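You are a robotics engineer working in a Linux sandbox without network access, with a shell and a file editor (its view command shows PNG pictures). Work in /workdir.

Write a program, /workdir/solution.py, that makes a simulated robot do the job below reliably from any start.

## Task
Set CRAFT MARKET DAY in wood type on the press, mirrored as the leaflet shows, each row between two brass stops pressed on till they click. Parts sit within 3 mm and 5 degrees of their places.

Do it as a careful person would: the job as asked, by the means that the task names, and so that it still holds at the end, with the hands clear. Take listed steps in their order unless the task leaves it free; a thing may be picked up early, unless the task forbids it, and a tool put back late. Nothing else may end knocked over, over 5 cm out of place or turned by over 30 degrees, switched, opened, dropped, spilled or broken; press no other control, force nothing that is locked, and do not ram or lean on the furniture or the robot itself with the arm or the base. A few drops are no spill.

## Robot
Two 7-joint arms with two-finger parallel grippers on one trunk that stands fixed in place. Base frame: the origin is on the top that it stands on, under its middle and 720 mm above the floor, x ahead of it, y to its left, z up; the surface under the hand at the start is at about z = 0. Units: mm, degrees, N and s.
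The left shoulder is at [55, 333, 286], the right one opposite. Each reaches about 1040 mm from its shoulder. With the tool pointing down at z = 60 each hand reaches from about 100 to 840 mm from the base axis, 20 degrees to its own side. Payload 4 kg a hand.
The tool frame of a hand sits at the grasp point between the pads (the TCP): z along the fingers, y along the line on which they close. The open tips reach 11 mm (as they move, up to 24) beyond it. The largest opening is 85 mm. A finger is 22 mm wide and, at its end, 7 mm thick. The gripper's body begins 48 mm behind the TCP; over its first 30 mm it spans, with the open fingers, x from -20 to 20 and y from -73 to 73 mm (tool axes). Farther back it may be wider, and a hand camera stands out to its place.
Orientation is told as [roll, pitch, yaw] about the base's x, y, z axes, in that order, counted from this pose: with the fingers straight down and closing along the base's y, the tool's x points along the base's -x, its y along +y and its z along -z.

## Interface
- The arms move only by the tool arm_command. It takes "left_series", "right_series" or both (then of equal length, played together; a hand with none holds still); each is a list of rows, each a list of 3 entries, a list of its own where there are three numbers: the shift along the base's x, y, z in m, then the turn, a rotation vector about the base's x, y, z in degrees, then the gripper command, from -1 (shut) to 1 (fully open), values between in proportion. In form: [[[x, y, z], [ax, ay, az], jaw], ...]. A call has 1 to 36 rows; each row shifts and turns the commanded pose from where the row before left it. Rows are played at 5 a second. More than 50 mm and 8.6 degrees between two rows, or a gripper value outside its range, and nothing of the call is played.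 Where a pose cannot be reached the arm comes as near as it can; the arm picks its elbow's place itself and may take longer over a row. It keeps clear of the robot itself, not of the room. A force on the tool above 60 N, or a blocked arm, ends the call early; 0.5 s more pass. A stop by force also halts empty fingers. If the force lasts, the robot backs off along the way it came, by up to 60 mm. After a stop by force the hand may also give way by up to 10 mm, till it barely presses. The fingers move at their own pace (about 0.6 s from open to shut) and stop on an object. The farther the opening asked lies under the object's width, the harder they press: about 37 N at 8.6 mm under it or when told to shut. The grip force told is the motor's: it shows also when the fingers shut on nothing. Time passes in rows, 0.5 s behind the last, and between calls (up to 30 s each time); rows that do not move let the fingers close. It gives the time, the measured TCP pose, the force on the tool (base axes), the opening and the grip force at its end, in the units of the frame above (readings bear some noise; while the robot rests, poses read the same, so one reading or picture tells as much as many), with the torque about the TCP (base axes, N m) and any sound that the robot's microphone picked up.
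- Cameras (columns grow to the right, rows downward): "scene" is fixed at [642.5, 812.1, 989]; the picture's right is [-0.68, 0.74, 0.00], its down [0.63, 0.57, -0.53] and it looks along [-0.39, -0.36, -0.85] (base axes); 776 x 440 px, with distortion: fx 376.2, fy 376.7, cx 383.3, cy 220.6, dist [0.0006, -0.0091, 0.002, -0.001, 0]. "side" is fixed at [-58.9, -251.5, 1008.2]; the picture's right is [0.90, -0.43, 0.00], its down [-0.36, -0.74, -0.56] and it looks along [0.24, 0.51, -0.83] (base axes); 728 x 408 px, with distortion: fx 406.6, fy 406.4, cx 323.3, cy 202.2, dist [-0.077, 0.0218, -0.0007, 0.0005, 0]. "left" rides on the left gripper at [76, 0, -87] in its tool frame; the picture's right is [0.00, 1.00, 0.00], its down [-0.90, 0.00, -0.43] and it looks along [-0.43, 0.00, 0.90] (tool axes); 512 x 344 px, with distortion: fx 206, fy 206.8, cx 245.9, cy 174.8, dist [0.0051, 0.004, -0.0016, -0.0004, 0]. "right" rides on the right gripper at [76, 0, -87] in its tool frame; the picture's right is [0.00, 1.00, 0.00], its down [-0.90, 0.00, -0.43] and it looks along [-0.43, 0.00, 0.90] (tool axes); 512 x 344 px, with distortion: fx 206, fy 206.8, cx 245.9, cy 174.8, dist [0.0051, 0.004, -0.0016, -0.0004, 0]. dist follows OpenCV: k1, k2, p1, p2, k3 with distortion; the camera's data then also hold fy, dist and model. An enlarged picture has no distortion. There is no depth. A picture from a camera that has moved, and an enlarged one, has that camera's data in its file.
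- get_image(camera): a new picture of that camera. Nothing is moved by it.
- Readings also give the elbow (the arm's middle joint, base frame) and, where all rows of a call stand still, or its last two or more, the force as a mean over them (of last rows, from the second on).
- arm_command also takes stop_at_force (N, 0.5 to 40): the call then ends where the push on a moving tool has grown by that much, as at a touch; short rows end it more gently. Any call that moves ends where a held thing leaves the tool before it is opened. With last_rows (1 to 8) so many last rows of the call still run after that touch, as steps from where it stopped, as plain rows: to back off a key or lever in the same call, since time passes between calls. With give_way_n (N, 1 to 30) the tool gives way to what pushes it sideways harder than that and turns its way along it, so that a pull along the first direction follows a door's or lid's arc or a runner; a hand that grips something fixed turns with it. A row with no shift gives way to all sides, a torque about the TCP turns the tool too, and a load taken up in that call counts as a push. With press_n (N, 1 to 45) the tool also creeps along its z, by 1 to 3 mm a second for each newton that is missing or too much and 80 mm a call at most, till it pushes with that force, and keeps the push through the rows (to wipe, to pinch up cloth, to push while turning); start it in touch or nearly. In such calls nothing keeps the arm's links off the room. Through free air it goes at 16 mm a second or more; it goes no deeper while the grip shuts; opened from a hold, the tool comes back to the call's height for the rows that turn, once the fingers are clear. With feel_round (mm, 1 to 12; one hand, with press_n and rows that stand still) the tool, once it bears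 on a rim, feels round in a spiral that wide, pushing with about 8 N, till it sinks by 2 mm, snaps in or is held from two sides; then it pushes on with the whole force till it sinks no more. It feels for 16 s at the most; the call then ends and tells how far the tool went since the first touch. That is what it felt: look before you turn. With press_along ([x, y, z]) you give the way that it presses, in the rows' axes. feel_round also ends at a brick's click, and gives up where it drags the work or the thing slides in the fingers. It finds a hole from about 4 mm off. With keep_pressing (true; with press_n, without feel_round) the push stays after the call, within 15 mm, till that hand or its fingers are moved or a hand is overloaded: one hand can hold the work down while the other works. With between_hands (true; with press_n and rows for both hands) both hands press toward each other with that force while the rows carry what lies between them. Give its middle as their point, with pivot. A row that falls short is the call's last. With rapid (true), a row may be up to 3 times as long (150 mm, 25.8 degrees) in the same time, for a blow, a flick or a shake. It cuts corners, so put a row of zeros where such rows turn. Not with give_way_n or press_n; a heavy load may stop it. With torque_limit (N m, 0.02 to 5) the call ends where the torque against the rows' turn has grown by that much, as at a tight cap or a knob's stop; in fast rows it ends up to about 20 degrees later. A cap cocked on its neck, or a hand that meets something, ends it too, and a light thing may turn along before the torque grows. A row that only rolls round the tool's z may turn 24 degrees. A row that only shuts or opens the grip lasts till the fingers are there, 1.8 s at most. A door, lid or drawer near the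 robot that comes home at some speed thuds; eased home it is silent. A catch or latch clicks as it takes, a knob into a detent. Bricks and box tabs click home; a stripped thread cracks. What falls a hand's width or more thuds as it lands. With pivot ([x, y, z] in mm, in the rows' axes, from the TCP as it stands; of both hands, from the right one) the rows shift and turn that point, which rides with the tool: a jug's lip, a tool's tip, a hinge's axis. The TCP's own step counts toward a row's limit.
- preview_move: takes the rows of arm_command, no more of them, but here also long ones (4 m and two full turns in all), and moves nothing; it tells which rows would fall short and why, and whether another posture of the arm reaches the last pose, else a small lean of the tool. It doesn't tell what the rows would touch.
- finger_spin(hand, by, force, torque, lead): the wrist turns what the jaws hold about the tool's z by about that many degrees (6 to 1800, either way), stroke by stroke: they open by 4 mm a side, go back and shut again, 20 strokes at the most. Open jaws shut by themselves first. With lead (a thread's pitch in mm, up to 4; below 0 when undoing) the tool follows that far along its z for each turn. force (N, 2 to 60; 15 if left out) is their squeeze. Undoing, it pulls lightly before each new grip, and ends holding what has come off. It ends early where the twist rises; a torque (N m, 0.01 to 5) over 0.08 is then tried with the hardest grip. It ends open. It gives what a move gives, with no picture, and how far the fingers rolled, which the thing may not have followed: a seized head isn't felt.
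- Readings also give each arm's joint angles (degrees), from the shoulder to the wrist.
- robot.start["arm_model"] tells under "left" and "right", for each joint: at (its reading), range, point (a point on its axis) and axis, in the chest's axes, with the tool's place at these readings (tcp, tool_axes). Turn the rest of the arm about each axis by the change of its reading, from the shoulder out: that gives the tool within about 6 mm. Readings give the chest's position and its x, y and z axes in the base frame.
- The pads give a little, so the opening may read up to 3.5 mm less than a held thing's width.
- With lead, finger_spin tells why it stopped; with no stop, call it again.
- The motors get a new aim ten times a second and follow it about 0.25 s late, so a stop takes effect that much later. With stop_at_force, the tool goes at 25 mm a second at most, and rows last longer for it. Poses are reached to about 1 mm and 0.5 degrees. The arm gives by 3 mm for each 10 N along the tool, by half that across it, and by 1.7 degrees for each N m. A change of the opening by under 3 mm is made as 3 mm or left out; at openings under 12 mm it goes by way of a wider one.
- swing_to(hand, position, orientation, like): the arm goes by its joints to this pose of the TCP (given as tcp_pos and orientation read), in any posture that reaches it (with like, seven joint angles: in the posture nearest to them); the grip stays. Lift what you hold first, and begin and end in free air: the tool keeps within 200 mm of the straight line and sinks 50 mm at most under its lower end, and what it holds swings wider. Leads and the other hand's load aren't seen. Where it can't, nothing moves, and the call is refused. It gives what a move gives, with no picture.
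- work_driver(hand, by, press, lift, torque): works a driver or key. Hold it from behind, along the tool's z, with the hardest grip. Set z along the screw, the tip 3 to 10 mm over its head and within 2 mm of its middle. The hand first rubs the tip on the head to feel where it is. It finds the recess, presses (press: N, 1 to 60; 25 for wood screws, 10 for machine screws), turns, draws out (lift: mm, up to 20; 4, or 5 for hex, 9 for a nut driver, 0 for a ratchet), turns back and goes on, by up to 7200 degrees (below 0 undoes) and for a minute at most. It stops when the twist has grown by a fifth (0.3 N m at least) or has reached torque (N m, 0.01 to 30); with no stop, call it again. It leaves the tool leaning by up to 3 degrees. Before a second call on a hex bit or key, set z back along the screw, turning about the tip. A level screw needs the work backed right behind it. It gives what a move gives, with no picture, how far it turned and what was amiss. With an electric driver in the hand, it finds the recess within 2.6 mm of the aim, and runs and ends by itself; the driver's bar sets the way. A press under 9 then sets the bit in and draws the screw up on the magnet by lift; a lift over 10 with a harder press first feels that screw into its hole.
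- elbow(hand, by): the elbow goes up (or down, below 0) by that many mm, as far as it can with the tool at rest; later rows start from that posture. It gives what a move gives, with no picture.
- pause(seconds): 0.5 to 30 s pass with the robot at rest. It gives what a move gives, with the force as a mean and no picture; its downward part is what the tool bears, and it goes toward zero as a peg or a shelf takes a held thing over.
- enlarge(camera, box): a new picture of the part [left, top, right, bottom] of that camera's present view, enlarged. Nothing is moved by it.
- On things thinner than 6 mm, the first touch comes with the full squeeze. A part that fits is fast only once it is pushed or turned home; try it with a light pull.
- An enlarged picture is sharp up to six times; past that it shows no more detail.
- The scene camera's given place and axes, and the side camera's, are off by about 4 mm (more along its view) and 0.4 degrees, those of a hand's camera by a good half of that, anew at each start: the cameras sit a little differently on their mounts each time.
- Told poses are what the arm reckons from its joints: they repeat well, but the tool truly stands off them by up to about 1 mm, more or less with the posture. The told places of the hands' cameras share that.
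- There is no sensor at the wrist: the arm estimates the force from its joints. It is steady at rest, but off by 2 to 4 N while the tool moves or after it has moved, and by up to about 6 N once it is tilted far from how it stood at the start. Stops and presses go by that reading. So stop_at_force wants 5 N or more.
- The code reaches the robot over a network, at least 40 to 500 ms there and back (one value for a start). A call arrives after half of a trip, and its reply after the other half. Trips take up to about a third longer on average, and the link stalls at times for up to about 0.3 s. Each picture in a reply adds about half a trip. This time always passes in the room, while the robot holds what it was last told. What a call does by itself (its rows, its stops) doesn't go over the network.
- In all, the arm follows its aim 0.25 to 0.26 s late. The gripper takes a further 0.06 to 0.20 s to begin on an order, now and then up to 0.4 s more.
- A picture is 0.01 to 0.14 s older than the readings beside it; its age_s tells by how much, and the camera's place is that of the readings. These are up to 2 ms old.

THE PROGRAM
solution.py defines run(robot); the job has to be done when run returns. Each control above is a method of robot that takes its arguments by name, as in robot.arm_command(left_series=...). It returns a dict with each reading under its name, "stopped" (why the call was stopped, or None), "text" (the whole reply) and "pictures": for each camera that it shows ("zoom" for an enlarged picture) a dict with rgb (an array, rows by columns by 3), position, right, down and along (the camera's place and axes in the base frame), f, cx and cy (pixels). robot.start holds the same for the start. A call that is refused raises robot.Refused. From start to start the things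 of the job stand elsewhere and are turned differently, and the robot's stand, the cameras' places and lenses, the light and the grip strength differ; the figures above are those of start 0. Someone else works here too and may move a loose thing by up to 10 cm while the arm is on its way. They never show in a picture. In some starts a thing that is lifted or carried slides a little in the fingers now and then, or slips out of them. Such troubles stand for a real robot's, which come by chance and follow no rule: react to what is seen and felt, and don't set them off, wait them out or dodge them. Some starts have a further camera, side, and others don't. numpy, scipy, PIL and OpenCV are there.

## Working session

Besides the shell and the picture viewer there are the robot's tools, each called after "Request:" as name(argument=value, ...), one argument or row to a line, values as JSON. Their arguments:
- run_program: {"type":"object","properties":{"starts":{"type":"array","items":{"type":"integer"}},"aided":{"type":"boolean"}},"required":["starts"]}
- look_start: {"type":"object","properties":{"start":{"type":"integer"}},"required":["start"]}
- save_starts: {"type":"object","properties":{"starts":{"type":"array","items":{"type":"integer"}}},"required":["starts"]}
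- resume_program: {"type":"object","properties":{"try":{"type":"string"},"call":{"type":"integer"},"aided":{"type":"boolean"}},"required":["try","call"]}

Start 0 reads:
clock: 0.0
left_tcp_pos: [206.1, 781.4, 301.5]
left_orientation: [0.0, 0.0, 0.0]
left_ft_force: [0.0, 0.0, 0.0]
left_moment: [0.0, 0.0, 0.0]
left_gripper_width: 85.1
left_grasp_force: 0.1
left_joint angles: [-58.2, 23.7, 21.7, 78.7, -8.7, 79.2, -100.1]
left_elbow: [144.9, 478.2, 670.2]
right_tcp_pos: [374.9, 24.4, 289.8]
right_orientation: [0.1, 0.0, 0.0]
right_ft_force: [0.0, 0.0, 0.0]
right_moment: [0.0, 0.0, 0.0]
right_gripper_width: 85.1
right_grasp_force: 0.1
right_joint angles: [48.3, 23.5, 0.1, 79.7, -0.1, 76.7, 131.9]
right_elbow: [176.1, -208.1, 671.9]
chest position: [0.1, -0.1, 285.7]
chest axes: [[1.0, -0.0004, 0.0], [0.0004, 1.0, 0.0], [0.0, 0.0, 1.0]]
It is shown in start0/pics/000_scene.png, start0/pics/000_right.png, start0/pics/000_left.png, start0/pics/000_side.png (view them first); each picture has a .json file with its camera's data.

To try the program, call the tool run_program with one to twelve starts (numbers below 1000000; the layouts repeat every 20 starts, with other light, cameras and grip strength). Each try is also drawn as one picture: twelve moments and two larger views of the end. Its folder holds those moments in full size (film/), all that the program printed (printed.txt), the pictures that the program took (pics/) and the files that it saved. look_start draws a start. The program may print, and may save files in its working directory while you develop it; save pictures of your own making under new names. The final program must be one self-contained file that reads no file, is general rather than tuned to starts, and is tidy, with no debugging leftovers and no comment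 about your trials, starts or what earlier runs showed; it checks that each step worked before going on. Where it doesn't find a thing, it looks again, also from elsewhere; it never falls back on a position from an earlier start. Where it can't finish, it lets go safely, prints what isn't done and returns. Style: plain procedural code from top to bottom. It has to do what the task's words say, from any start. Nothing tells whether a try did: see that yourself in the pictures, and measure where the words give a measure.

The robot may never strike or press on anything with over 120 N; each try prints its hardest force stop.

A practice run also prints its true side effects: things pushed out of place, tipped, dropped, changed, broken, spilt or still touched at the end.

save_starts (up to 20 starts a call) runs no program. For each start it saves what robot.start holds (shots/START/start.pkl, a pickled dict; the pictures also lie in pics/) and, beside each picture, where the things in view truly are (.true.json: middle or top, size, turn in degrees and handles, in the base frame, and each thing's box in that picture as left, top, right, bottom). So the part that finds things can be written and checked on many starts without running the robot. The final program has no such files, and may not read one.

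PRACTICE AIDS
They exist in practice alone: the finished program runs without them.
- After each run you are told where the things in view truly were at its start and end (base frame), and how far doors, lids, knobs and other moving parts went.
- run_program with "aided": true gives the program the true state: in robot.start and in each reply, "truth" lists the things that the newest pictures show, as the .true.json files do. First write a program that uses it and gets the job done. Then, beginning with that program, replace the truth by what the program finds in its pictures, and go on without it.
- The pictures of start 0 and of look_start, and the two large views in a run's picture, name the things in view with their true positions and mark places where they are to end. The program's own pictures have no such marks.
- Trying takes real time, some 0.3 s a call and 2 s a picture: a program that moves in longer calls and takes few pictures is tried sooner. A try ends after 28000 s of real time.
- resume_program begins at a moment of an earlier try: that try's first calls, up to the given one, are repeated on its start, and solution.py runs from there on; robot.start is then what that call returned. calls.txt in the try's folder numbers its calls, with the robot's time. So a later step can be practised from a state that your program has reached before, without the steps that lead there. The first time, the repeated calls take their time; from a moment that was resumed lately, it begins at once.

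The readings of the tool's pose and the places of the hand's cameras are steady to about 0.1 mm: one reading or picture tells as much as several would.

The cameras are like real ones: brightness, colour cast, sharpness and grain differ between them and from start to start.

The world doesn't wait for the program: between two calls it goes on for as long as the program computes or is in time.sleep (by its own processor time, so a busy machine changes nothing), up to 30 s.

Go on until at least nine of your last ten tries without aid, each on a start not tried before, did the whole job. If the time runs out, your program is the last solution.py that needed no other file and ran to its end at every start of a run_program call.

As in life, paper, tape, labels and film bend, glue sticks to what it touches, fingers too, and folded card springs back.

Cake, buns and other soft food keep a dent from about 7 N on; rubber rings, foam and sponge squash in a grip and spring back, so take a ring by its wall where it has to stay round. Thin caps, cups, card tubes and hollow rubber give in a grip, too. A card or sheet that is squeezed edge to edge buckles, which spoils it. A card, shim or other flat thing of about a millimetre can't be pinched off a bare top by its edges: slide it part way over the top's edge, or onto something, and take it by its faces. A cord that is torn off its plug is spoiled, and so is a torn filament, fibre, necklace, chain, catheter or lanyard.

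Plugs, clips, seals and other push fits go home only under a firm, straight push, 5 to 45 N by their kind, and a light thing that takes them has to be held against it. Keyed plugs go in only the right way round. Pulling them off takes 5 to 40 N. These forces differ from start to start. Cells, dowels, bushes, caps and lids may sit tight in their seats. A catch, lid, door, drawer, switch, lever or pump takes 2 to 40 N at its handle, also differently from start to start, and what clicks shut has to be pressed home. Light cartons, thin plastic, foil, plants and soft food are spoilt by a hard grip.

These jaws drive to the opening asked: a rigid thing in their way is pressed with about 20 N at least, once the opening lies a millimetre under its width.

```bash
cd /workdir; ls -laR . | head -50; cat start0/pics/*.json; nproc; free -g; python3 -c "import cv2, numpy, scipy; print(cv2.__version__, numpy.__version__, scipy.__version__)"
```

```text
.:
total 16
drwxr-xr-x  4 agent agent 4096 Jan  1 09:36 .
drwxr-xr-x 22 root  root  4096 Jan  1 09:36 ..
drwxr-xr-x  2 agent agent 4096 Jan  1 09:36 pics
drwxr-xr-x  3 agent agent 4096 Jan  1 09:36 start0

./pics:
total 8
drwxr-xr-x 2 agent agent 4096 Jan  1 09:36 .
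drwxr-xr-x 4 agent agent 4096 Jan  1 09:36 ..

./start0:
total 12
drwxr-xr-x 3 agent agent 4096 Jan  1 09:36 .
drwxr-xr-x 4 agent agent 4096 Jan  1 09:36 ..
drwxr-xr-x 2 agent agent 4096 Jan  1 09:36 pics

./start0/pics:
total 1376
drwxr-xr-x 2 agent agent   4096 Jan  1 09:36 .
drwxr-xr-x 3 agent agent   4096 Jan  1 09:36 ..
-rw-r--r-- 1 agent agent    270 Jan  1  1970 000_left.json
-rw-r--r-- 1 agent agent 230422 Jan  1  1970 000_left.png
-rw-r--r-- 1 agent agent    267 Jan  1  1970 000_right.json
-rw-r--r-- 1 agent agent 214455 Jan  1  1970 000_right.png
-rw-r--r-- 1 agent agent    272 Jan  1  1970 000_scene.json
-rw-r--r-- 1 agent agent 442418 Jan  1  1970 000_scene.png
-rw-r--r-- 1 agent agent    274 Jan  1  1970 000_side.json
-rw-r--r-- 1 agent agent 485308 Jan  1  1970 000_side.png
{"position": [130.1, 781.8, 388.4], "right": [0.0002, 1.0, 0.0013], "down": [0.9033, -0.0008, 0.4289], "along": [0.4289, 0.0011, -0.9033], "f": 206.0, "cx": 245.9, "cy": 174.8, "fy": 206.8, "dist": [0.0051, 0.004, -0.0016, -0.0004, 0], "model": "radial", "age_s": 0.025}{"position": [299.1, 24.4, 377.2], "right": [0.0009, 1.0, 0.0021], "down": [0.9033, -0.0018, 0.429], "along": [0.429, 0.0015, -0.9033], "f": 206.0, "cx": 245.9, "cy": 174.8, "fy": 206.8, "dist": [0.0051, 0.004, -0.0016, -0.0004, 0], "model": "radial", "age_s": 0.025}{"position": [642.5, 812.1, 989.0], "right": [-0.6755, 0.7374, 0.0], "down": [0.6264, 0.5738, -0.5277], "along": [-0.3891, -0.3564, -0.8495], "f": 376.2, "cx": 383.3, "cy": 220.6, "fy": 376.7, "dist": [0.0006, -0.0091, 0.002, -0.001, 0], "model": "radial", "age_s": 0.076}{"position": [-58.9, -251.5, 1008.2], "right": [0.9024, -0.431, 0.0], "down": [-0.3556, -0.7446, -0.5648], "along": [0.2434, 0.5097, -0.8252], "f": 406.6, "cx": 323.3, "cy": 202.2, "fy": 406.4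, "dist": [-0.077, 0.0218, -0.0007, 0.0005, 0], "model": "radial", "age_s": 0.091}2
               total        used        free      shared  buff/cache   available
Mem:               3           0           3           0           0           3
Swap:              0           0           0
4.12.0 2.3.5 1.16.1
```

View /workdir/start0/pics/000_scene.png

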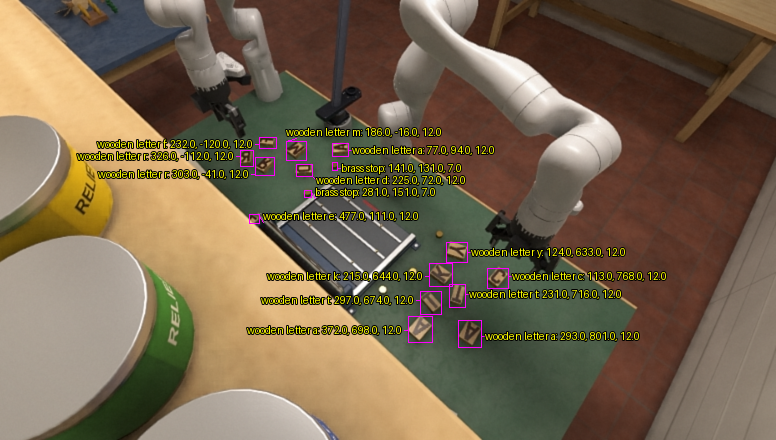

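View /workdir/start0/pics/000_right.png

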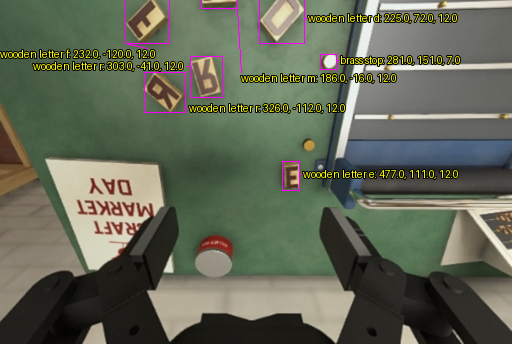

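View /workdir/start0/pics/000_left.png

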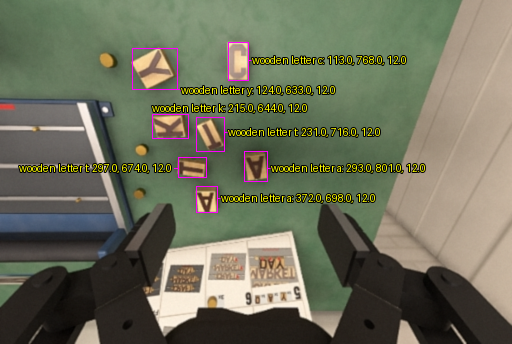

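View /workdir/start0/pics/000_side.png

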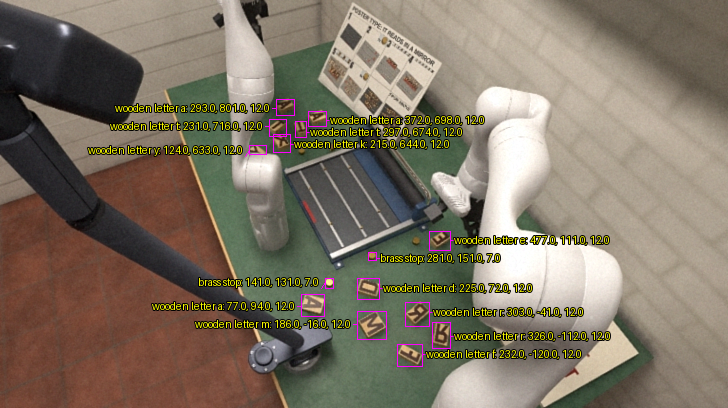

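Request:
save_starts(
  starts=[0,1,2,3,4,5,6,7,8,9,10,11,12,13,14,15,16,17,18,19],
)

```text
shots/0: start.pkl, pics/000_scene.true.json, pics/000_right.true.json, pics/000_left.true.json, pics/000_side.true.json
shots/1: start.pkl, pics/000_scene.true.json, pics/000_right.true.json, pics/000_left.true.json, pics/000_side.true.json
shots/2: start.pkl, pics/000_scene.true.json, pics/000_right.true.json, pics/000_left.true.json, pics/000_side.true.json
shots/3: start.pkl, pics/000_scene.true.json, pics/000_right.true.json, pics/000_left.true.json, pics/000_side.true.json
shots/4: start.pkl, pics/000_scene.true.json, pics/000_right.true.json, pics/000_left.true.json, pics/000_side.true.json
shots/5: start.pkl, pics/000_scene.true.json, pics/000_right.true.json, pics/000_left.true.json, pics/000_side.true.json
shots/6: start.pkl, pics/000_scene.true.json, pics/000_right.true.json, pics/000_left.true.json, pics/000_side.true.json
shots/7: start.pkl, pics/000_scene.true.json, pics/000_right.true.json, pics/000_left.true.json, pics/000_side.true.json
shots/8: start.pkl, pics/000_scene.true.json, pics/000_right.true.json, pics/000_left.true.json, pics/000_side.true.json
shots/9: start.pkl, pics/000_scene.true.json, pics/000_right.true.json, pics/000_left.true.json, pics/000_side.true.json
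shots/10: start.pkl, pics/000_scene.true.json, pics/000_right.true.json, pics/000_left.true.json, pics/000_side.true.json
shots/11: start.pkl, pics/000_scene.true.json, pics/000_right.true.json, pics/000_left.true.json, pics/000_side.true.json
shots/12: start.pkl, pics/000_scene.true.json, pics/000_right.true.json, pics/000_left.true.json, pics/000_side.true.json
shots/13: start.pkl, pics/000_scene.true.json, pics/000_right.true.json, pics/000_left.true.json, pics/000_side.true.json
shots/14: start.pkl, pics/000_scene.true.json, pics/000_right.true.json, pics/000_left.true.json, pics/000_side.true.json
shots/15: start.pkl, pics/000_scene.true.json, pics/000_right.true.json, pics/000_left.true.json, pics/000_side.true.json
shots/16: start.pkl, pics/000_scene.true.json, pics/000_right.true.json, pics/000_left.true.json, pics/000_side.true.json
shots/17: start.pkl, pics/000_scene.true.json, pics/000_right.true.json, pics/000_left.true.json, pics/000_side.true.json
shots/18: start.pkl, pics/000_scene.true.json, pics/000_right.true.json, pics/000_left.true.json, pics/000_side.true.json
shots/19: start.pkl, pics/000_scene.true.json, pics/000_right.true.json, pics/000_left.true.json, pics/000_side.true.json
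```

Request:
look_start(
  start=1,
)

```text
clock: 0.0
left_tcp_pos: [209.6, 781.5, 277.7]
left_orientation: [0.0, 0.0, 0.0]
left_ft_force: [0.0, 0.0, 0.0]
left_moment: [0.0, 0.0, 0.0]
left_gripper_width: 85.1
left_grasp_force: 0.1
left_joint angles: [-60.4, 24.4, 17.5, 81.6, -7.3, 75.1, -101.7]
left_elbow: [142.0, 484.9, 667.8]
right_tcp_pos: [375.0, 38.3, 334.9]
right_orientation: [0.1, 0.0, -0.2]
right_ft_force: [0.0, 0.0, 0.0]
right_moment: [0.0, 0.0, 0.0]
right_gripper_width: 85.1
right_grasp_force: 0.0
right_joint angles: [52.6, 23.9, 5.3, 70.8, -2.2, 85.3, 132.3]
right_elbow: [168.1, -197.0, 670.0]
chest position: [0.1, -0.1, 285.8]
chest axes: [[1.0, -0.0004, 0.0], [0.0004, 1.0, 0.0], [0.0, 0.0, 1.0]]
pictures: runs/002_start1/pics/000_scene.png, runs/002_start1/pics/000_right.png, runs/002_start1/pics/000_left.png, runs/002_start1/pics/000_side.png
```

```bash
cd /workdir; ls shots/0 shots/0/pics; for c in scene side left right; do echo $c; cat shots/0/pics/000_$c.true.json; echo; done; python3 -c "
import pickle
d=pickle.load(open('shots/0/start.pkl','rb'))
for k,v in d.items():
    if k=='pictures':
        for c,p in v.items(): print(c,{a:(b if a!='rgb' else b.shape) for a,b in p.items()})
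    else: print(k,v)
"
```

```text
shots/0:
pics
start.pkl

shots/0/pics:
000_left.json
000_left.png
000_left.true.json
000_right.json
000_right.png
000_right.true.json
000_scene.json
000_scene.png
000_scene.true.json
000_side.json
000_side.png
000_side.true.json
scene
{"time_s": 0.0, "things": [{"name": "wooden letter c", "centre": [113.0, 768.0, 12.0], "size": [31.0, 51.0, 23.0], "yaw": -91.0, "tilt": 0, "foot_top_z": [0.0, 23.0], "box": [487, 268, 508, 288]}, {"name": "wooden letter r", "centre": [326.0, -112.0, 12.0], "size": [33.0, 51.0, 23.0], "yaw": 138.0, "tilt": 0, "foot_top_z": [0.0, 23.0], "box": [240, 150, 253, 166]}, {"name": "wooden letter a", "centre": [372.0, 698.0, 12.0], "size": [39.0, 51.0, 23.0], "yaw": -90.0, "tilt": 0, "foot_top_z": [0.0, 23.0], "box": [408, 316, 432, 342]}, {"name": "wooden letter f", "centre": [232.0, -120.0, 12.0], "size": [25.0, 51.0, 23.0], "yaw": -146.0, "tilt": 0, "foot_top_z": [0.0, 23.0], "box": [259, 137, 276, 148]}, {"name": "wooden letter t", "centre": [231.0, 716.0, 12.0], "size": [29.0, 51.0, 23.0], "yaw": -67.0, "tilt": 0, "foot_top_z": [0.0, 23.0], "box": [449, 284, 465, 307]}, {"name": "wooden letter m", "centre": [186.0, -16.0, 12.0], "size": [46.0, 51.0, 23.0], "yaw": -87.0, "tilt": 0, "foot_top_z": [0.0, 23.0], "box": [286, 141, 306, 160]}, {"name": "wooden letter a", "centre": [293.0, 801.0, 12.0], "size": [39.0, 51.0, 23.0], "yaw": -82.0, "tilt": 0, "foot_top_z": [0.0, 23.0], "box": [458, 320, 481, 347]}, {"name": "wooden letter r", "centre": [303.0, -41.0, 12.0], "size": [33.0, 51.0, 23.0], "yaw": -77.0, "tilt": 0, "foot_top_z": [0.0, 23.0], "box": [255, 157, 274, 175]}, {"name": "wooden letter k", "centre": [215.0, 644.0, 12.0], "size": [37.0, 51.0, 23.0], "yaw": 3.0, "tilt": 0, "foot_top_z": [0.0, 23.0], "box":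 [429, 263, 452, 286]}, {"name": "wooden letter e", "centre": [477.0, 111.0, 12.0], "size": [27.0, 51.0, 23.0], "yaw": -82.0, "tilt": 0, "foot_top_z": [0.0, 23.0], "box": [249, 214, 259, 223]}, {"name": "wooden letter t", "centre": [297.0, 674.0, 12.0], "size": [29.0, 51.0, 23.0], "yaw": 170.0, "tilt": 0, "foot_top_z": [0.0, 23.0], "box": [420, 291, 441, 314]}, {"name": "wooden letter d", "centre": [225.0, 72.0, 12.0], "size": [35.0, 51.0, 23.0], "yaw": -134.0, "tilt": 0, "foot_top_z": [0.0, 23.0], "box": [296, 164, 312, 176]}, {"name": "wooden letter a", "centre": [77.0, 94.0, 12.0], "size": [39.0, 51.0, 23.0], "yaw": -131.0, "tilt": 0, "foot_top_z": [0.0, 23.0], "box": [332, 143, 348, 156]}, {"name": "wooden letter y", "centre": [124.0, 633.0, 12.0], "size": [41.0, 51.0, 23.0], "yaw": 23.0, "tilt": 0, "foot_top_z": [0.0, 23.0], "box": [446, 242, 467, 262]}, {"name": "brass stop", "centre": [141.0, 131.0, 7.0], "size": [20.0, 20.0, 14.0], "yaw": -114.0, "tilt": 0, "foot_top_z": [0.0, 14.0], "box": [332, 162, 337, 170]}, {"name": "brass stop", "centre": [281.0, 151.0, 7.0], "size": [20.0, 20.0, 14.0], "yaw": -92.0, "tilt": 0, "foot_top_z": [0.0, 14.0], "box": [304, 190, 311, 197]}]}
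side
{"time_s": 0.0, "things": [{"name": "wooden letter c", "centre": [113.0, 768.0, 12.0], "size": [31.0, 51.0, 23.0], "yaw": -91.0, "tilt": 0, "foot_top_z": [0.0, 23.0]}, {"name": "wooden letter r", "centre": [326.0, -112.0, 12.0], "size": [33.0, 51.0, 23.0], "yaw": 138.0, "tilt": 0, "foot_top_z": [0.0, 23.0], "box": [432, 322, 450, 348]}, {"name": "wooden letter a", "centre": [372.0, 698.0, 12.0], "size": [39.0, 51.0, 23.0], "yaw": -90.0, "tilt": 0, "foot_top_z": [0.0, 23.0], "box": [308, 111, 326, 126]}, {"name": "wooden letter f", "centre": [232.0, -120.0, 12.0], "size": [25.0, 51.0, 23.0], "yaw": -146.0, "tilt": 0, "foot_top_z": [0.0, 23.0], "box": [397, 344, 422, 366]}, {"name": "wooden letter t", "centre": [231.0, 716.0, 12.0], "size": [29.0, 51.0, 23.0], "yaw": -67.0, "tilt": 0, "foot_top_z": [0.0, 23.0], "box": [269, 119, 286, 136]}, {"name": "wooden letter m", "centre": [186.0, -16.0, 12.0], "size": [46.0, 51.0, 23.0], "yaw": -87.0, "tilt": 0, "foot_top_z": [0.0, 23.0], "box": [357, 311, 386, 339]}, {"name": "wooden letter a", "centre": [293.0, 801.0, 12.0], "size": [39.0, 51.0, 23.0], "yaw": -82.0, "tilt": 0, "foot_top_z": [0.0, 23.0], "box": [276, 99, 294, 115]}, {"name": "wooden letter r", "centre": [303.0, -41.0, 12.0], "size": [33.0, 51.0, 23.0], "yaw": -77.0, "tilt": 0, "foot_top_z": [0.0, 23.0], "box": [405, 302, 429, 326]}, {"name": "wooden letter k", "centre": [215.0, 644.0, 12.0], "size": [37.0, 51.0, 23.0], "yaw": 3.0, "tilt": 0, "foot_top_z": [0.0, 23.0], "box": [273, 134, 290, 152]}, {"name": "wooden letter e", "centre": [477.0, 111.0, 12.0], "size": [27.0, 51.0, 23.0], "yaw": -82.0, "tilt": 0, "foot_top_z": [0.0, 23.0], "box": [429, 231, 450, 250]}, {"name": "wooden letter t", "centre": [297.0, 674.0, 12.0], "size": [29.0, 51.0, 23.0], "yaw": 170.0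, "tilt": 0, "foot_top_z": [0.0, 23.0], "box": [295, 121, 306, 137]}, {"name": "wooden letter d", "centre": [225.0, 72.0, 12.0], "size": [35.0, 51.0, 23.0], "yaw": -134.0, "tilt": 0, "foot_top_z": [0.0, 23.0], "box": [357, 278, 379, 299]}, {"name": "wooden letter a", "centre": [77.0, 94.0, 12.0], "size": [39.0, 51.0, 23.0], "yaw": -131.0, "tilt": 0, "foot_top_z": [0.0, 23.0], "box": [301, 294, 324, 316]}, {"name": "wooden letter y", "centre": [124.0, 633.0, 12.0], "size": [41.0, 51.0, 23.0], "yaw": 23.0, "tilt": 0, "foot_top_z": [0.0, 23.0], "box": [249, 145, 266, 154]}, {"name": "brass stop", "centre": [141.0, 131.0, 7.0], "size": [20.0, 20.0, 14.0], "yaw": -114.0, "tilt": 0, "foot_top_z": [0.0, 14.0], "box": [325, 278, 333, 288]}, {"name": "brass stop", "centre": [281.0, 151.0, 7.0], "size": [20.0, 20.0, 14.0], "yaw": -92.0, "tilt": 0, "foot_top_z": [0.0, 14.0], "box": [368, 252, 376, 260]}]}
left
{"time_s": 0.0, "things": [{"name": "wooden letter c", "centre": [113.0, 768.0, 12.0], "size": [31.0, 51.0, 23.0], "yaw": -91.0, "tilt": 0, "foot_top_z": [0.0, 23.0], "box": [228, 42, 248, 80]}, {"name": "wooden letter r", "centre": [326.0, -112.0, 12.0], "size": [33.0, 51.0, 23.0], "yaw": 138.0, "tilt": 0, "foot_top_z": [0.0, 23.0]}, {"name": "wooden letter a", "centre": [372.0, 698.0, 12.0], "size": [39.0, 51.0, 23.0], "yaw": -90.0, "tilt": 0, "foot_top_z": [0.0, 23.0], "box": [196, 186, 217, 212]}, {"name": "wooden letter f", "centre": [232.0, -120.0, 12.0], "size": [25.0, 51.0, 23.0], "yaw": -146.0, "tilt": 0, "foot_top_z": [0.0, 23.0]}, {"name": "wooden letter t", "centre": [231.0, 716.0, 12.0], "size": [29.0, 51.0, 23.0], "yaw": -67.0, "tilt": 0, "foot_top_z": [0.0, 23.0], "box": [196, 117, 224, 151]}, {"name": "wooden letter m", "centre": [186.0, -16.0, 12.0], "size":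 [46.0, 51.0, 23.0], "yaw": -87.0, "tilt": 0, "foot_top_z": [0.0, 23.0]}, {"name": "wooden letter a", "centre": [293.0, 801.0, 12.0], "size": [39.0, 51.0, 23.0], "yaw": -82.0, "tilt": 0, "foot_top_z": [0.0, 23.0], "box": [244, 151, 267, 181]}, {"name": "wooden letter r", "centre": [303.0, -41.0, 12.0], "size": [33.0, 51.0, 23.0], "yaw": -77.0, "tilt": 0, "foot_top_z": [0.0, 23.0]}, {"name": "wooden letter k", "centre": [215.0, 644.0, 12.0], "size": [37.0, 51.0, 23.0], "yaw": 3.0, "tilt": 0, "foot_top_z": [0.0, 23.0], "box": [152, 114, 188, 138]}, {"name": "wooden letter e", "centre": [477.0, 111.0, 12.0], "size": [27.0, 51.0, 23.0], "yaw": -82.0, "tilt": 0, "foot_top_z": [0.0, 23.0]}, {"name": "wooden letter t", "centre": [297.0, 674.0, 12.0], "size": [29.0, 51.0, 23.0], "yaw": 170.0, "tilt": 0, "foot_top_z": [0.0, 23.0], "box": [178, 157, 206, 177]}, {"name": "wooden letter d", "centre": [225.0, 72.0, 12.0], "size": [35.0, 51.0, 23.0], "yaw": -134.0, "tilt": 0, "foot_top_z": [0.0, 23.0]}, {"name": "wooden letter a", "centre": [77.0, 94.0, 12.0], "size": [39.0, 51.0, 23.0], "yaw": -131.0, "tilt": 0, "foot_top_z": [0.0, 23.0]}, {"name": "wooden letter y", "centre": [124.0, 633.0, 12.0], "size": [41.0, 51.0, 23.0], "yaw": 23.0, "tilt": 0, "foot_top_z": [0.0, 23.0], "box": [132, 48, 177, 89]}, {"name": "brass stop", "centre": [141.0, 131.0, 7.0], "size": [20.0, 20.0, 14.0], "yaw": -114.0, "tilt": 0, "foot_top_z": [0.0, 14.0]}, {"name": "brass stop", "centre": [281.0, 151.0, 7.0], "size": [20.0, 20.0, 14.0], "yaw": -92.0, "tilt": 0, "foot_top_z": [0.0, 14.0]}]}
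right
{"time_s": 0.0, "things": [{"name": "wooden letter c", "centre": [113.0, 768.0, 12.0], "size": [31.0, 51.0, 23.0], "yaw": -91.0, "tilt": 0, "foot_top_z": [0.0, 23.0]}, {"name": "wooden letter r", "centre": [326.0, -112.0, 12.0], "size": [33.0, 51.0, 23.0], "yaw": 138.0, "tilt": 0, "foot_top_z": [0.0, 23.0], "box": [144, 72, 185, 112]}, {"name": "wooden letter a", "centre": [372.0, 698.0, 12.0], "size": [39.0, 51.0, 23.0], "yaw": -90.0, "tilt": 0, "foot_top_z": [0.0, 23.0]}, {"name": "wooden letter f", "centre": [232.0, -120.0, 12.0], "size": [25.0, 51.0, 23.0], "yaw": -146.0, "tilt": 0, "foot_top_z": [0.0, 23.0], "box": [125, -3, 169, 43]}, {"name": "wooden letter t", "centre": [231.0, 716.0, 12.0], "size": [29.0, 51.0, 23.0], "yaw": -67.0, "tilt": 0, "foot_top_z": [0.0, 23.0]}, {"name": "wooden letter m", "centre": [186.0, -16.0, 12.0], "size": [46.0, 51.0, 23.0], "yaw": -87.0, "tilt": 0, "foot_top_z": [0.0, 23.0], "box": [201, -6, 237, 8]}, {"name": "wooden letter a", "centre": [293.0, 801.0, 12.0], "size": [39.0, 51.0, 23.0], "yaw": -82.0, "tilt": 0, "foot_top_z": [0.0, 23.0]}, {"name": "wooden letter r", "centre": [303.0, -41.0, 12.0], "size": [33.0, 51.0, 23.0], "yaw": -77.0, "tilt": 0, "foot_top_z": [0.0, 23.0], "box": [190, 56, 222, 97]}, {"name": "wooden letter k", "centre": [215.0, 644.0, 12.0], "size": [37.0, 51.0, 23.0], "yaw": 3.0, "tilt": 0, "foot_top_z": [0.0, 23.0]}, {"name": "wooden letter e", "centre": [477.0, 111.0, 12.0], "size": [27.0, 51.0, 23.0], "yaw": -82.0, "tilt": 0, "foot_top_z": [0.0, 23.0], "box": [282, 161, 299, 190]}, {"name": "wooden letter t", "centre": [297.0, 674.0, 12.0], "size": [29.0, 51.0, 23.0], "yaw": 170.0, "tilt": 0, "foot_top_z": [0.0, 23.0]}, {"name": "wooden letter d", "centre": [225.0, 72.0, 12.0], "size": [35.0, 51.0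, 23.0], "yaw": -134.0, "tilt": 0, "foot_top_z": [0.0, 23.0], "box": [259, -6, 304, 43]}, {"name": "wooden letter a", "centre": [77.0, 94.0, 12.0], "size": [39.0, 51.0, 23.0], "yaw": -131.0, "tilt": 0, "foot_top_z": [0.0, 23.0]}, {"name": "wooden letter y", "centre": [124.0, 633.0, 12.0], "size": [41.0, 51.0, 23.0], "yaw": 23.0, "tilt": 0, "foot_top_z": [0.0, 23.0]}, {"name": "brass stop", "centre": [141.0, 131.0, 7.0], "size": [20.0, 20.0, 14.0], "yaw": -114.0, "tilt": 0, "foot_top_z": [0.0, 14.0]}, {"name": "brass stop", "centre": [281.0, 151.0, 7.0], "size": [20.0, 20.0, 14.0], "yaw": -92.0, "tilt": 0, "foot_top_z": [0.0, 14.0], "box": [320, 54, 336, 69]}]}
stopped None
text clock: 0.0
left_tcp_pos: [206.1, 781.4, 301.5]
left_orientation: [0.0, 0.0, 0.0]
left_ft_force: [0.0, 0.0, 0.0]
left_moment: [0.0, 0.0, 0.0]
left_gripper_width: 85.1
left_grasp_force: 0.1
left_joint angles: [-58.2, 23.7, 21.7, 78.7, -8.7, 79.2, -100.1]
left_elbow: [144.9, 478.2, 670.2]
right_tcp_pos: [374.9, 24.4, 289.8]
right_orientation: [0.1, 0.0, 0.0]
right_ft_force: [0.0, 0.0, 0.0]
right_moment: [0.0, 0.0, 0.0]
right_gripper_width: 85.1
right_grasp_force: 0.1
right_joint angles: [48.3, 23.5, 0.1, 79.7, -0.1, 76.7, 131.9]
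right_elbow: [176.1, -208.1, 671.9]
chest position: [0.1, -0.1, 285.7]
chest axes: [[1.0, -0.0004, 0.0], [0.0004, 1.0, 0.0], [0.0, 0.0, 1.0]]
clock 0.0
left_tcp_pos [206.1, 781.4, 301.5]
left_orientation [0.0, 0.0, 0.0]
left_ft_force [0.0, 0.0, 0.0]
left_moment [0.0, 0.0, 0.0]
left_gripper_width 85.1
left_grasp_force 0.1
left_joint angles [-58.2, 23.7, 21.7, 78.7, -8.7, 79.2, -100.1]
left_elbow [144.9, 478.2, 670.2]
right_tcp_pos [374.9, 24.4, 289.8]
right_orientation [0.1, 0.0, 0.0]
right_ft_force [0.0, 0.0, 0.0]
right_moment [0.0, 0.0, 0.0]
right_gripper_width 85.1
right_grasp_force 0.1
right_joint angles [48.3, 23.5, 0.1, 79.7, -0.1, 76.7, 131.9]
right_elbow [176.1, -208.1, 671.9]
chest position [0.1, -0.1, 285.7]
chest axes [[1.0, -0.0004, 0.0], [0.0004, 1.0, 0.0], [0.0, 0.0, 1.0]]
scene {'position': array([642.5, 812.1, 989. ]), 'right': array([-0.6755,  0.7374,  0.    ]), 'down': array([ 0.6264,  0.5738, -0.5277]), 'along': array([-0.3891, -0.3564, -0.8495]), 'f': 376.2, 'cx': 383.3, 'cy': 220.6, 'fy': 376.7, 'dist': array([ 0.0006, -0.0091,  0.002 , -0.001 ,  0.    ]), 'model': 'radial', 'age_s': 0.076, 'rgb': (440, 776, 3)}
right {'position': array([299.1,  24.4, 377.2]), 'right': array([9.0e-04, 1.0e+00, 2.1e-03]), 'down': array([ 0.9033, -0.0018,  0.429 ]), 'along': array([ 0.429 ,  0.0015, -0.9033]), 'f': 206.0, 'cx': 245.9, 'cy': 174.8, 'fy': 206.8, 'dist': array([ 0.0051,  0.004 , -0.0016, -0.0004,  0.    ]), 'model': 'radial', 'age_s': 0.025, 'rgb': (344, 512, 3)}
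left {'position': array([130.1, 781.8, 388.4]), 'right': array([2.0e-04, 1.0e+00, 1.3e-03]), 'down': array([ 9.033e-01, -8.000e-04,  4.289e-01]), 'along': array([ 0.4289,  0.0011, -0.9033]), 'f': 206.0, 'cx': 245.9, 'cy': 174.8, 'fy': 206.8, 'dist': array([ 0.0051,  0.004 , -0.0016, -0.0004,  0.    ]), 'model': 'radial', 'age_s': 0.025, 'rgb': (344, 512, 3)}
side {'position': array([ -58.9, -251.5, 1008.2]), 'right': array([ 0.9024, -0.431 ,  0.    ]), 'down': array([-0.3556, -0.7446, -0.5648]), 'along': array([ 0.2434,  0.5097, -0.8252]), 'f': 406.6, 'cx': 323.3, 'cy': 202.2, 'fy': 406.4, 'dist': array([-0.077 ,  0.0218, -0.0007,  0.0005,  0.    ]), 'model': 'radial', 'age_s': 0.091, 'rgb': (408, 728, 3)}
arm_model {'left': {'at': [-58.22, 23.66, 21.72, 78.7, -8.68, 79.25, -100.14], 'range': [[-175.0, 175.0], [-126.0, 126.0], [-175.0, 175.0], [2.0, 145.0], [-175.0, 175.0], [-117.0, 117.0], [-175.0, 175.0]], 'point': [[60.0, 330.0, -128.3], [55.4, 332.8, 0.0], [94.5, 407.9, 192.7], [145.1, 478.4, 384.5], [187.2, 678.8, 344.8], [205.6, 781.2, 325.1], [205.8, 781.3, 157.6]], 'axis': [[0.0, 0.0, -1.0], [-0.8501, 0.5267, 0.0], [0.2113, 0.3411, 0.916], [-0.9683, 0.2011, 0.1485], [0.1724, 0.9673, -0.186], [-0.9845, 0.1755, 0.0002], [-0.0001, 0.0006, -1.0]], 'slides': [False, False, False, False, False, False, False], 'tcp': [205.8, 781.3, 15.6], 'tool_axes': [[-1.0, -0.0005, 0.0001], [-0.0005, 1.0, 0.0006], [-0.0001, 0.0006, -1.0]]}, 'right': {'at': [48.26, 23.54, 0.11, 79.73, -0.11, 76.68, 131.88], 'range': [[-175.0, 175.0], [-126.0, 126.0], [-175.0, 175.0], [2.0, 145.0], [-175.0, 175.0], [-117.0, 117.0], [-175.0, 175.0]], 'point': [[60.0, -330.0, -128.3], [64.0, -333.6, 0.0], [124.7, -275.1, 192.9], [175.9, -208.2, 385.8], [306.5, -52.9, 337.9], [375.2, 24.1, 313.6], [375.0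, 24.4, 146.2]], 'axis': [[0.0, 0.0, 1.0], [-0.7462, 0.6658, 0.0], [-0.2659, -0.2979, -0.9168], [-0.7449, 0.6671, -0.0008], [-0.6495, -0.7249, 0.2295], [-0.7447, 0.6674, 0.001], [0.0002, -0.0013, 1.0]], 'slides': [False, False, False, False, False, False, False], 'tcp': [375.0, 24.6, 4.1], 'tool_axes': [[-1.0, -0.0002, 0.0002], [-0.0002, 1.0, 0.0013], [-0.0002, 0.0013, -1.0]]}}
```

View /workdir/runs/002_start1/pics/000_side.png

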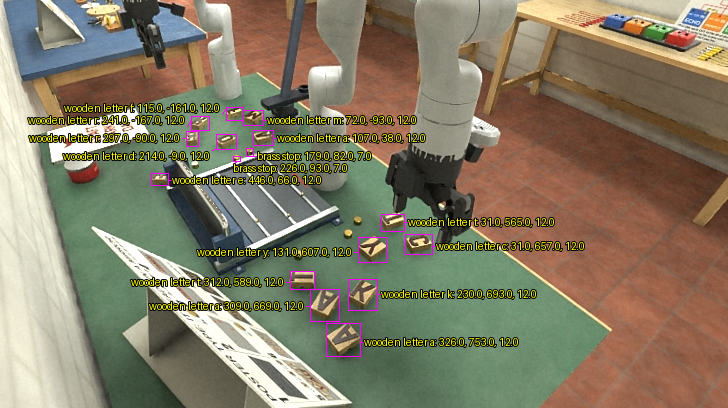

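```bash
cd /workdir; mkdir -p dev; cat > dev/mont.py <<'E'
import pickle,numpy as np,cv2,sys
for cam,sc in (('scene',0.65),('left',1),('right',1),('side',0.65)):
    ims=[]
    for s in range(20):
        d=pickle.load(open(f'shots/{s}/start.pkl','rb'))
        if cam in d['pictures']:
            im=d['pictures'][cam]['rgb'][:,:,::-1]
            im=cv2.resize(im,(400,int(400*im.shape[0]/im.shape[1])),interpolation=cv2.INTER_AREA)
            im=cv2.resize(im,(400,250))
        else: im=np.zeros((250,400,3),np.uint8)
        im=im.copy(); cv2.putText(im,str(s),(5,20),0,0.7,(0,255,255),2)
        ims.append(im)
    cv2.imwrite(f'dev/m_{cam}.png',np.vstack([np.hstack(ims[i*4:i*4+4]) for i in range(5)]))
for s in range(20):
    d=pickle.load(open(f'shots/{s}/start.pkl','rb'))
    print(s,d['left_tcp_pos'],d['right_tcp_pos'],d['chest position'],{c:(p['rgb'].shape,p['f']) for c,p in d['pictures'].items()},d['pictures']['scene']['position'])
E
python3 dev/mont.py
```

```text
0 [206.1, 781.4, 301.5] [374.9, 24.4, 289.8] [0.1, -0.1, 285.7] {'scene': ((440, 776, 3), 376.2), 'right': ((344, 512, 3), 206.0), 'left': ((344, 512, 3), 206.0), 'side': ((408, 728, 3), 406.6)} [642.5 812.1 989. ]
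1 [209.6, 781.5, 277.7] [375.0, 38.3, 334.9] [0.1, -0.1, 285.8] {'scene': ((440, 776, 3), 597.2), 'right': ((344, 512, 3), 206.0), 'left': ((344, 512, 3), 206.0), 'side': ((408, 728, 3), 406.9)} [-631.   759.5  706.9]
2 [68.5, 679.9, 317.2] [374.9, 30.5, 344.3] [0.1, 0.0, 285.7] {'scene': ((440, 776, 3), 380.4), 'right': ((344, 512, 3), 206.0), 'left': ((344, 512, 3), 206.0), 'side': ((408, 728, 3), 495.7)} [ 503.3 1062.3  905.4]
3 [167.9, 662.2, 352.0] [373.1, 49.0, 292.5] [-0.1, -0.1, 285.8] {'scene': ((440, 776, 3), 549.2), 'right': ((344, 512, 3), 206.0), 'left': ((344, 512, 3), 206.0), 'side': ((408, 728, 3), 568.4)} [  56.1 1347.7  727. ]
4 [65.7, 679.9, 349.5] [374.3, 37.1, 324.1] [-0.1, -0.0, 285.8] {'scene': ((440, 776, 3), 420.6), 'right': ((344, 512, 3), 206.0), 'left': ((344, 512, 3), 206.0), 'side': ((408, 728, 3), 535.6)} [ 321.5 1353.2  768.4]
5 [353.8, 531.7, 347.7] [373.9, 44.0, 304.2] [-0.1, 0.1, 285.8] {'scene': ((440, 776, 3), 595.7), 'right': ((344, 512, 3), 206.0), 'left': ((344, 512, 3), 206.0), 'side': ((408, 728, 3), 394.0)} [-373.7 1057.6  858.5]
6 [458.8, -29.0, 363.0] [62.2, -677.3, 316.1] [-0.1, 0.1, 285.8] {'scene': ((440, 776, 3), 427.6), 'right': ((344, 512, 3), 206.0), 'left': ((344, 512, 3), 206.0), 'side': ((408, 728, 3), 568.4)} [  229.4 -1256.4   685.8]
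7 [62.6, 676.2, 350.9] [372.7, 52.4, 260.8] [0.1, -0.2, 285.9] {'scene': ((440, 776, 3), 597.2), 'right': ((344, 512, 3), 206.0), 'left': ((344, 512, 3), 206.0), 'side': ((408, 728, 3), 388.4)} [-774.7 1099.2  943.6]
8 [456.4, 624.4, 285.4] [375.2, 26.6, 345.1] [0.0, -0.2, 285.7] {'scene': ((440, 776, 3), 549.1), 'right': ((344, 512, 3), 206.0), 'left': ((344, 512, 3), 206.0), 'side': ((408, 728, 3), 568.0)} [-148.6 1251.6  796.4]
9 [62.1, 676.6, 331.3] [374.1, 38.8, 328.4] [-0.2, -0.0, 285.7] {'scene': ((440, 776, 3), 557.3), 'right': ((344, 512, 3), 206.0), 'left': ((344, 512, 3), 206.0), 'side': ((408, 728, 3), 462.7)} [-414.5 1013.8  753.6]
10 [211.5, 781.0, 263.3] [371.5, 59.5, 233.4] [-0.4, 0.1, 285.7] {'scene': ((440, 776, 3), 394.0), 'right': ((344, 512, 3), 206.0), 'left': ((344, 512, 3), 206.0), 'side': ((408, 728, 3), 355.7)} [ -89.4 -216.7 1012.3]
11 [171.8, 662.2, 312.0] [374.5, 36.8, 303.9] [-0.2, 0.1, 285.7] {'scene': ((440, 776, 3), 597.2), 'right': ((344, 512, 3), 206.0), 'left': ((344, 512, 3), 206.0), 'side': ((408, 728, 3), 431.7)} [-584.6 1204.7  906.1]
12 [211.3, 780.7, 297.1] [450.6, 89.3, 258.9] [0.1, 0.1, 285.8] {'scene': ((440, 776, 3), 538.7), 'right': ((344, 512, 3), 206.0), 'left': ((344, 512, 3), 206.0), 'side': ((408, 728, 3), 562.7)} [605.7 912.1 993.4]
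13 [168.4, 662.8, 326.6] [374.6, 39.1, 262.9] [-0.0, 0.1, 285.6] {'scene': ((440, 776, 3), 597.2), 'right': ((344, 512, 3), 206.0), 'left': ((344, 512, 3), 206.0), 'side': ((408, 728, 3), 381.8)} [-679.  1200.8  934.5]
14 [169.2, 662.1, 348.0] [371.1, 62.5, 298.5] [0.1, 0.0, 285.7] {'scene': ((440, 776, 3), 597.2), 'right': ((344, 512, 3), 206.0), 'left': ((344, 512, 3), 206.0), 'side': ((408, 728, 3), 388.0)} [-758.5  966.4 1080.6]
15 [446.2, 507.1, 258.8] [375.7, 17.6, 276.9] [-0.0, 0.1, 285.8] {'scene': ((440, 776, 3), 519.7), 'right': ((344, 512, 3), 206.0), 'left': ((344, 512, 3), 206.0), 'side': ((408, 728, 3), 370.8)} [-272.   963.2 1037. ]
16 [508.2, 192.2, 268.3] [434.3, -151.9, 338.9] [0.2, -0.1, 285.8] {'scene': ((440, 776, 3), 597.2), 'right': ((344, 512, 3), 206.0), 'left': ((344, 512, 3), 206.0), 'side': ((408, 728, 3), 412.5)} [1028.8  546.4  921.5]
17 [339.6, 526.8, 363.1] [375.6, 21.6, 313.1] [-0.0, -0.0, 286.0] {'scene': ((440, 776, 3), 576.8), 'right': ((344, 512, 3), 206.0), 'left': ((344, 512, 3), 206.0), 'side': ((408, 728, 3), 443.6)} [-427.   999.4  789.4]
18 [451.2, 303.3, 275.3] [451.4, -87.0, 270.3] [-0.0, 0.1, 285.9] {'scene': ((440, 776, 3), 453.6), 'right': ((344, 512, 3), 206.0), 'left': ((344, 512, 3), 206.0), 'side': ((408, 728, 3), 568.4)} [1237.7  117.1  864.8]
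19 [412.8, 629.2, 284.9] [374.0, 39.8, 343.6] [0.1, 0.1, 285.8] {'scene': ((440, 776, 3), 507.3), 'right': ((344, 512, 3), 206.0), 'left': ((344, 512, 3), 206.0), 'side': ((408, 728, 3), 521.1)} [ -55.9 1291.5  733.3]
```

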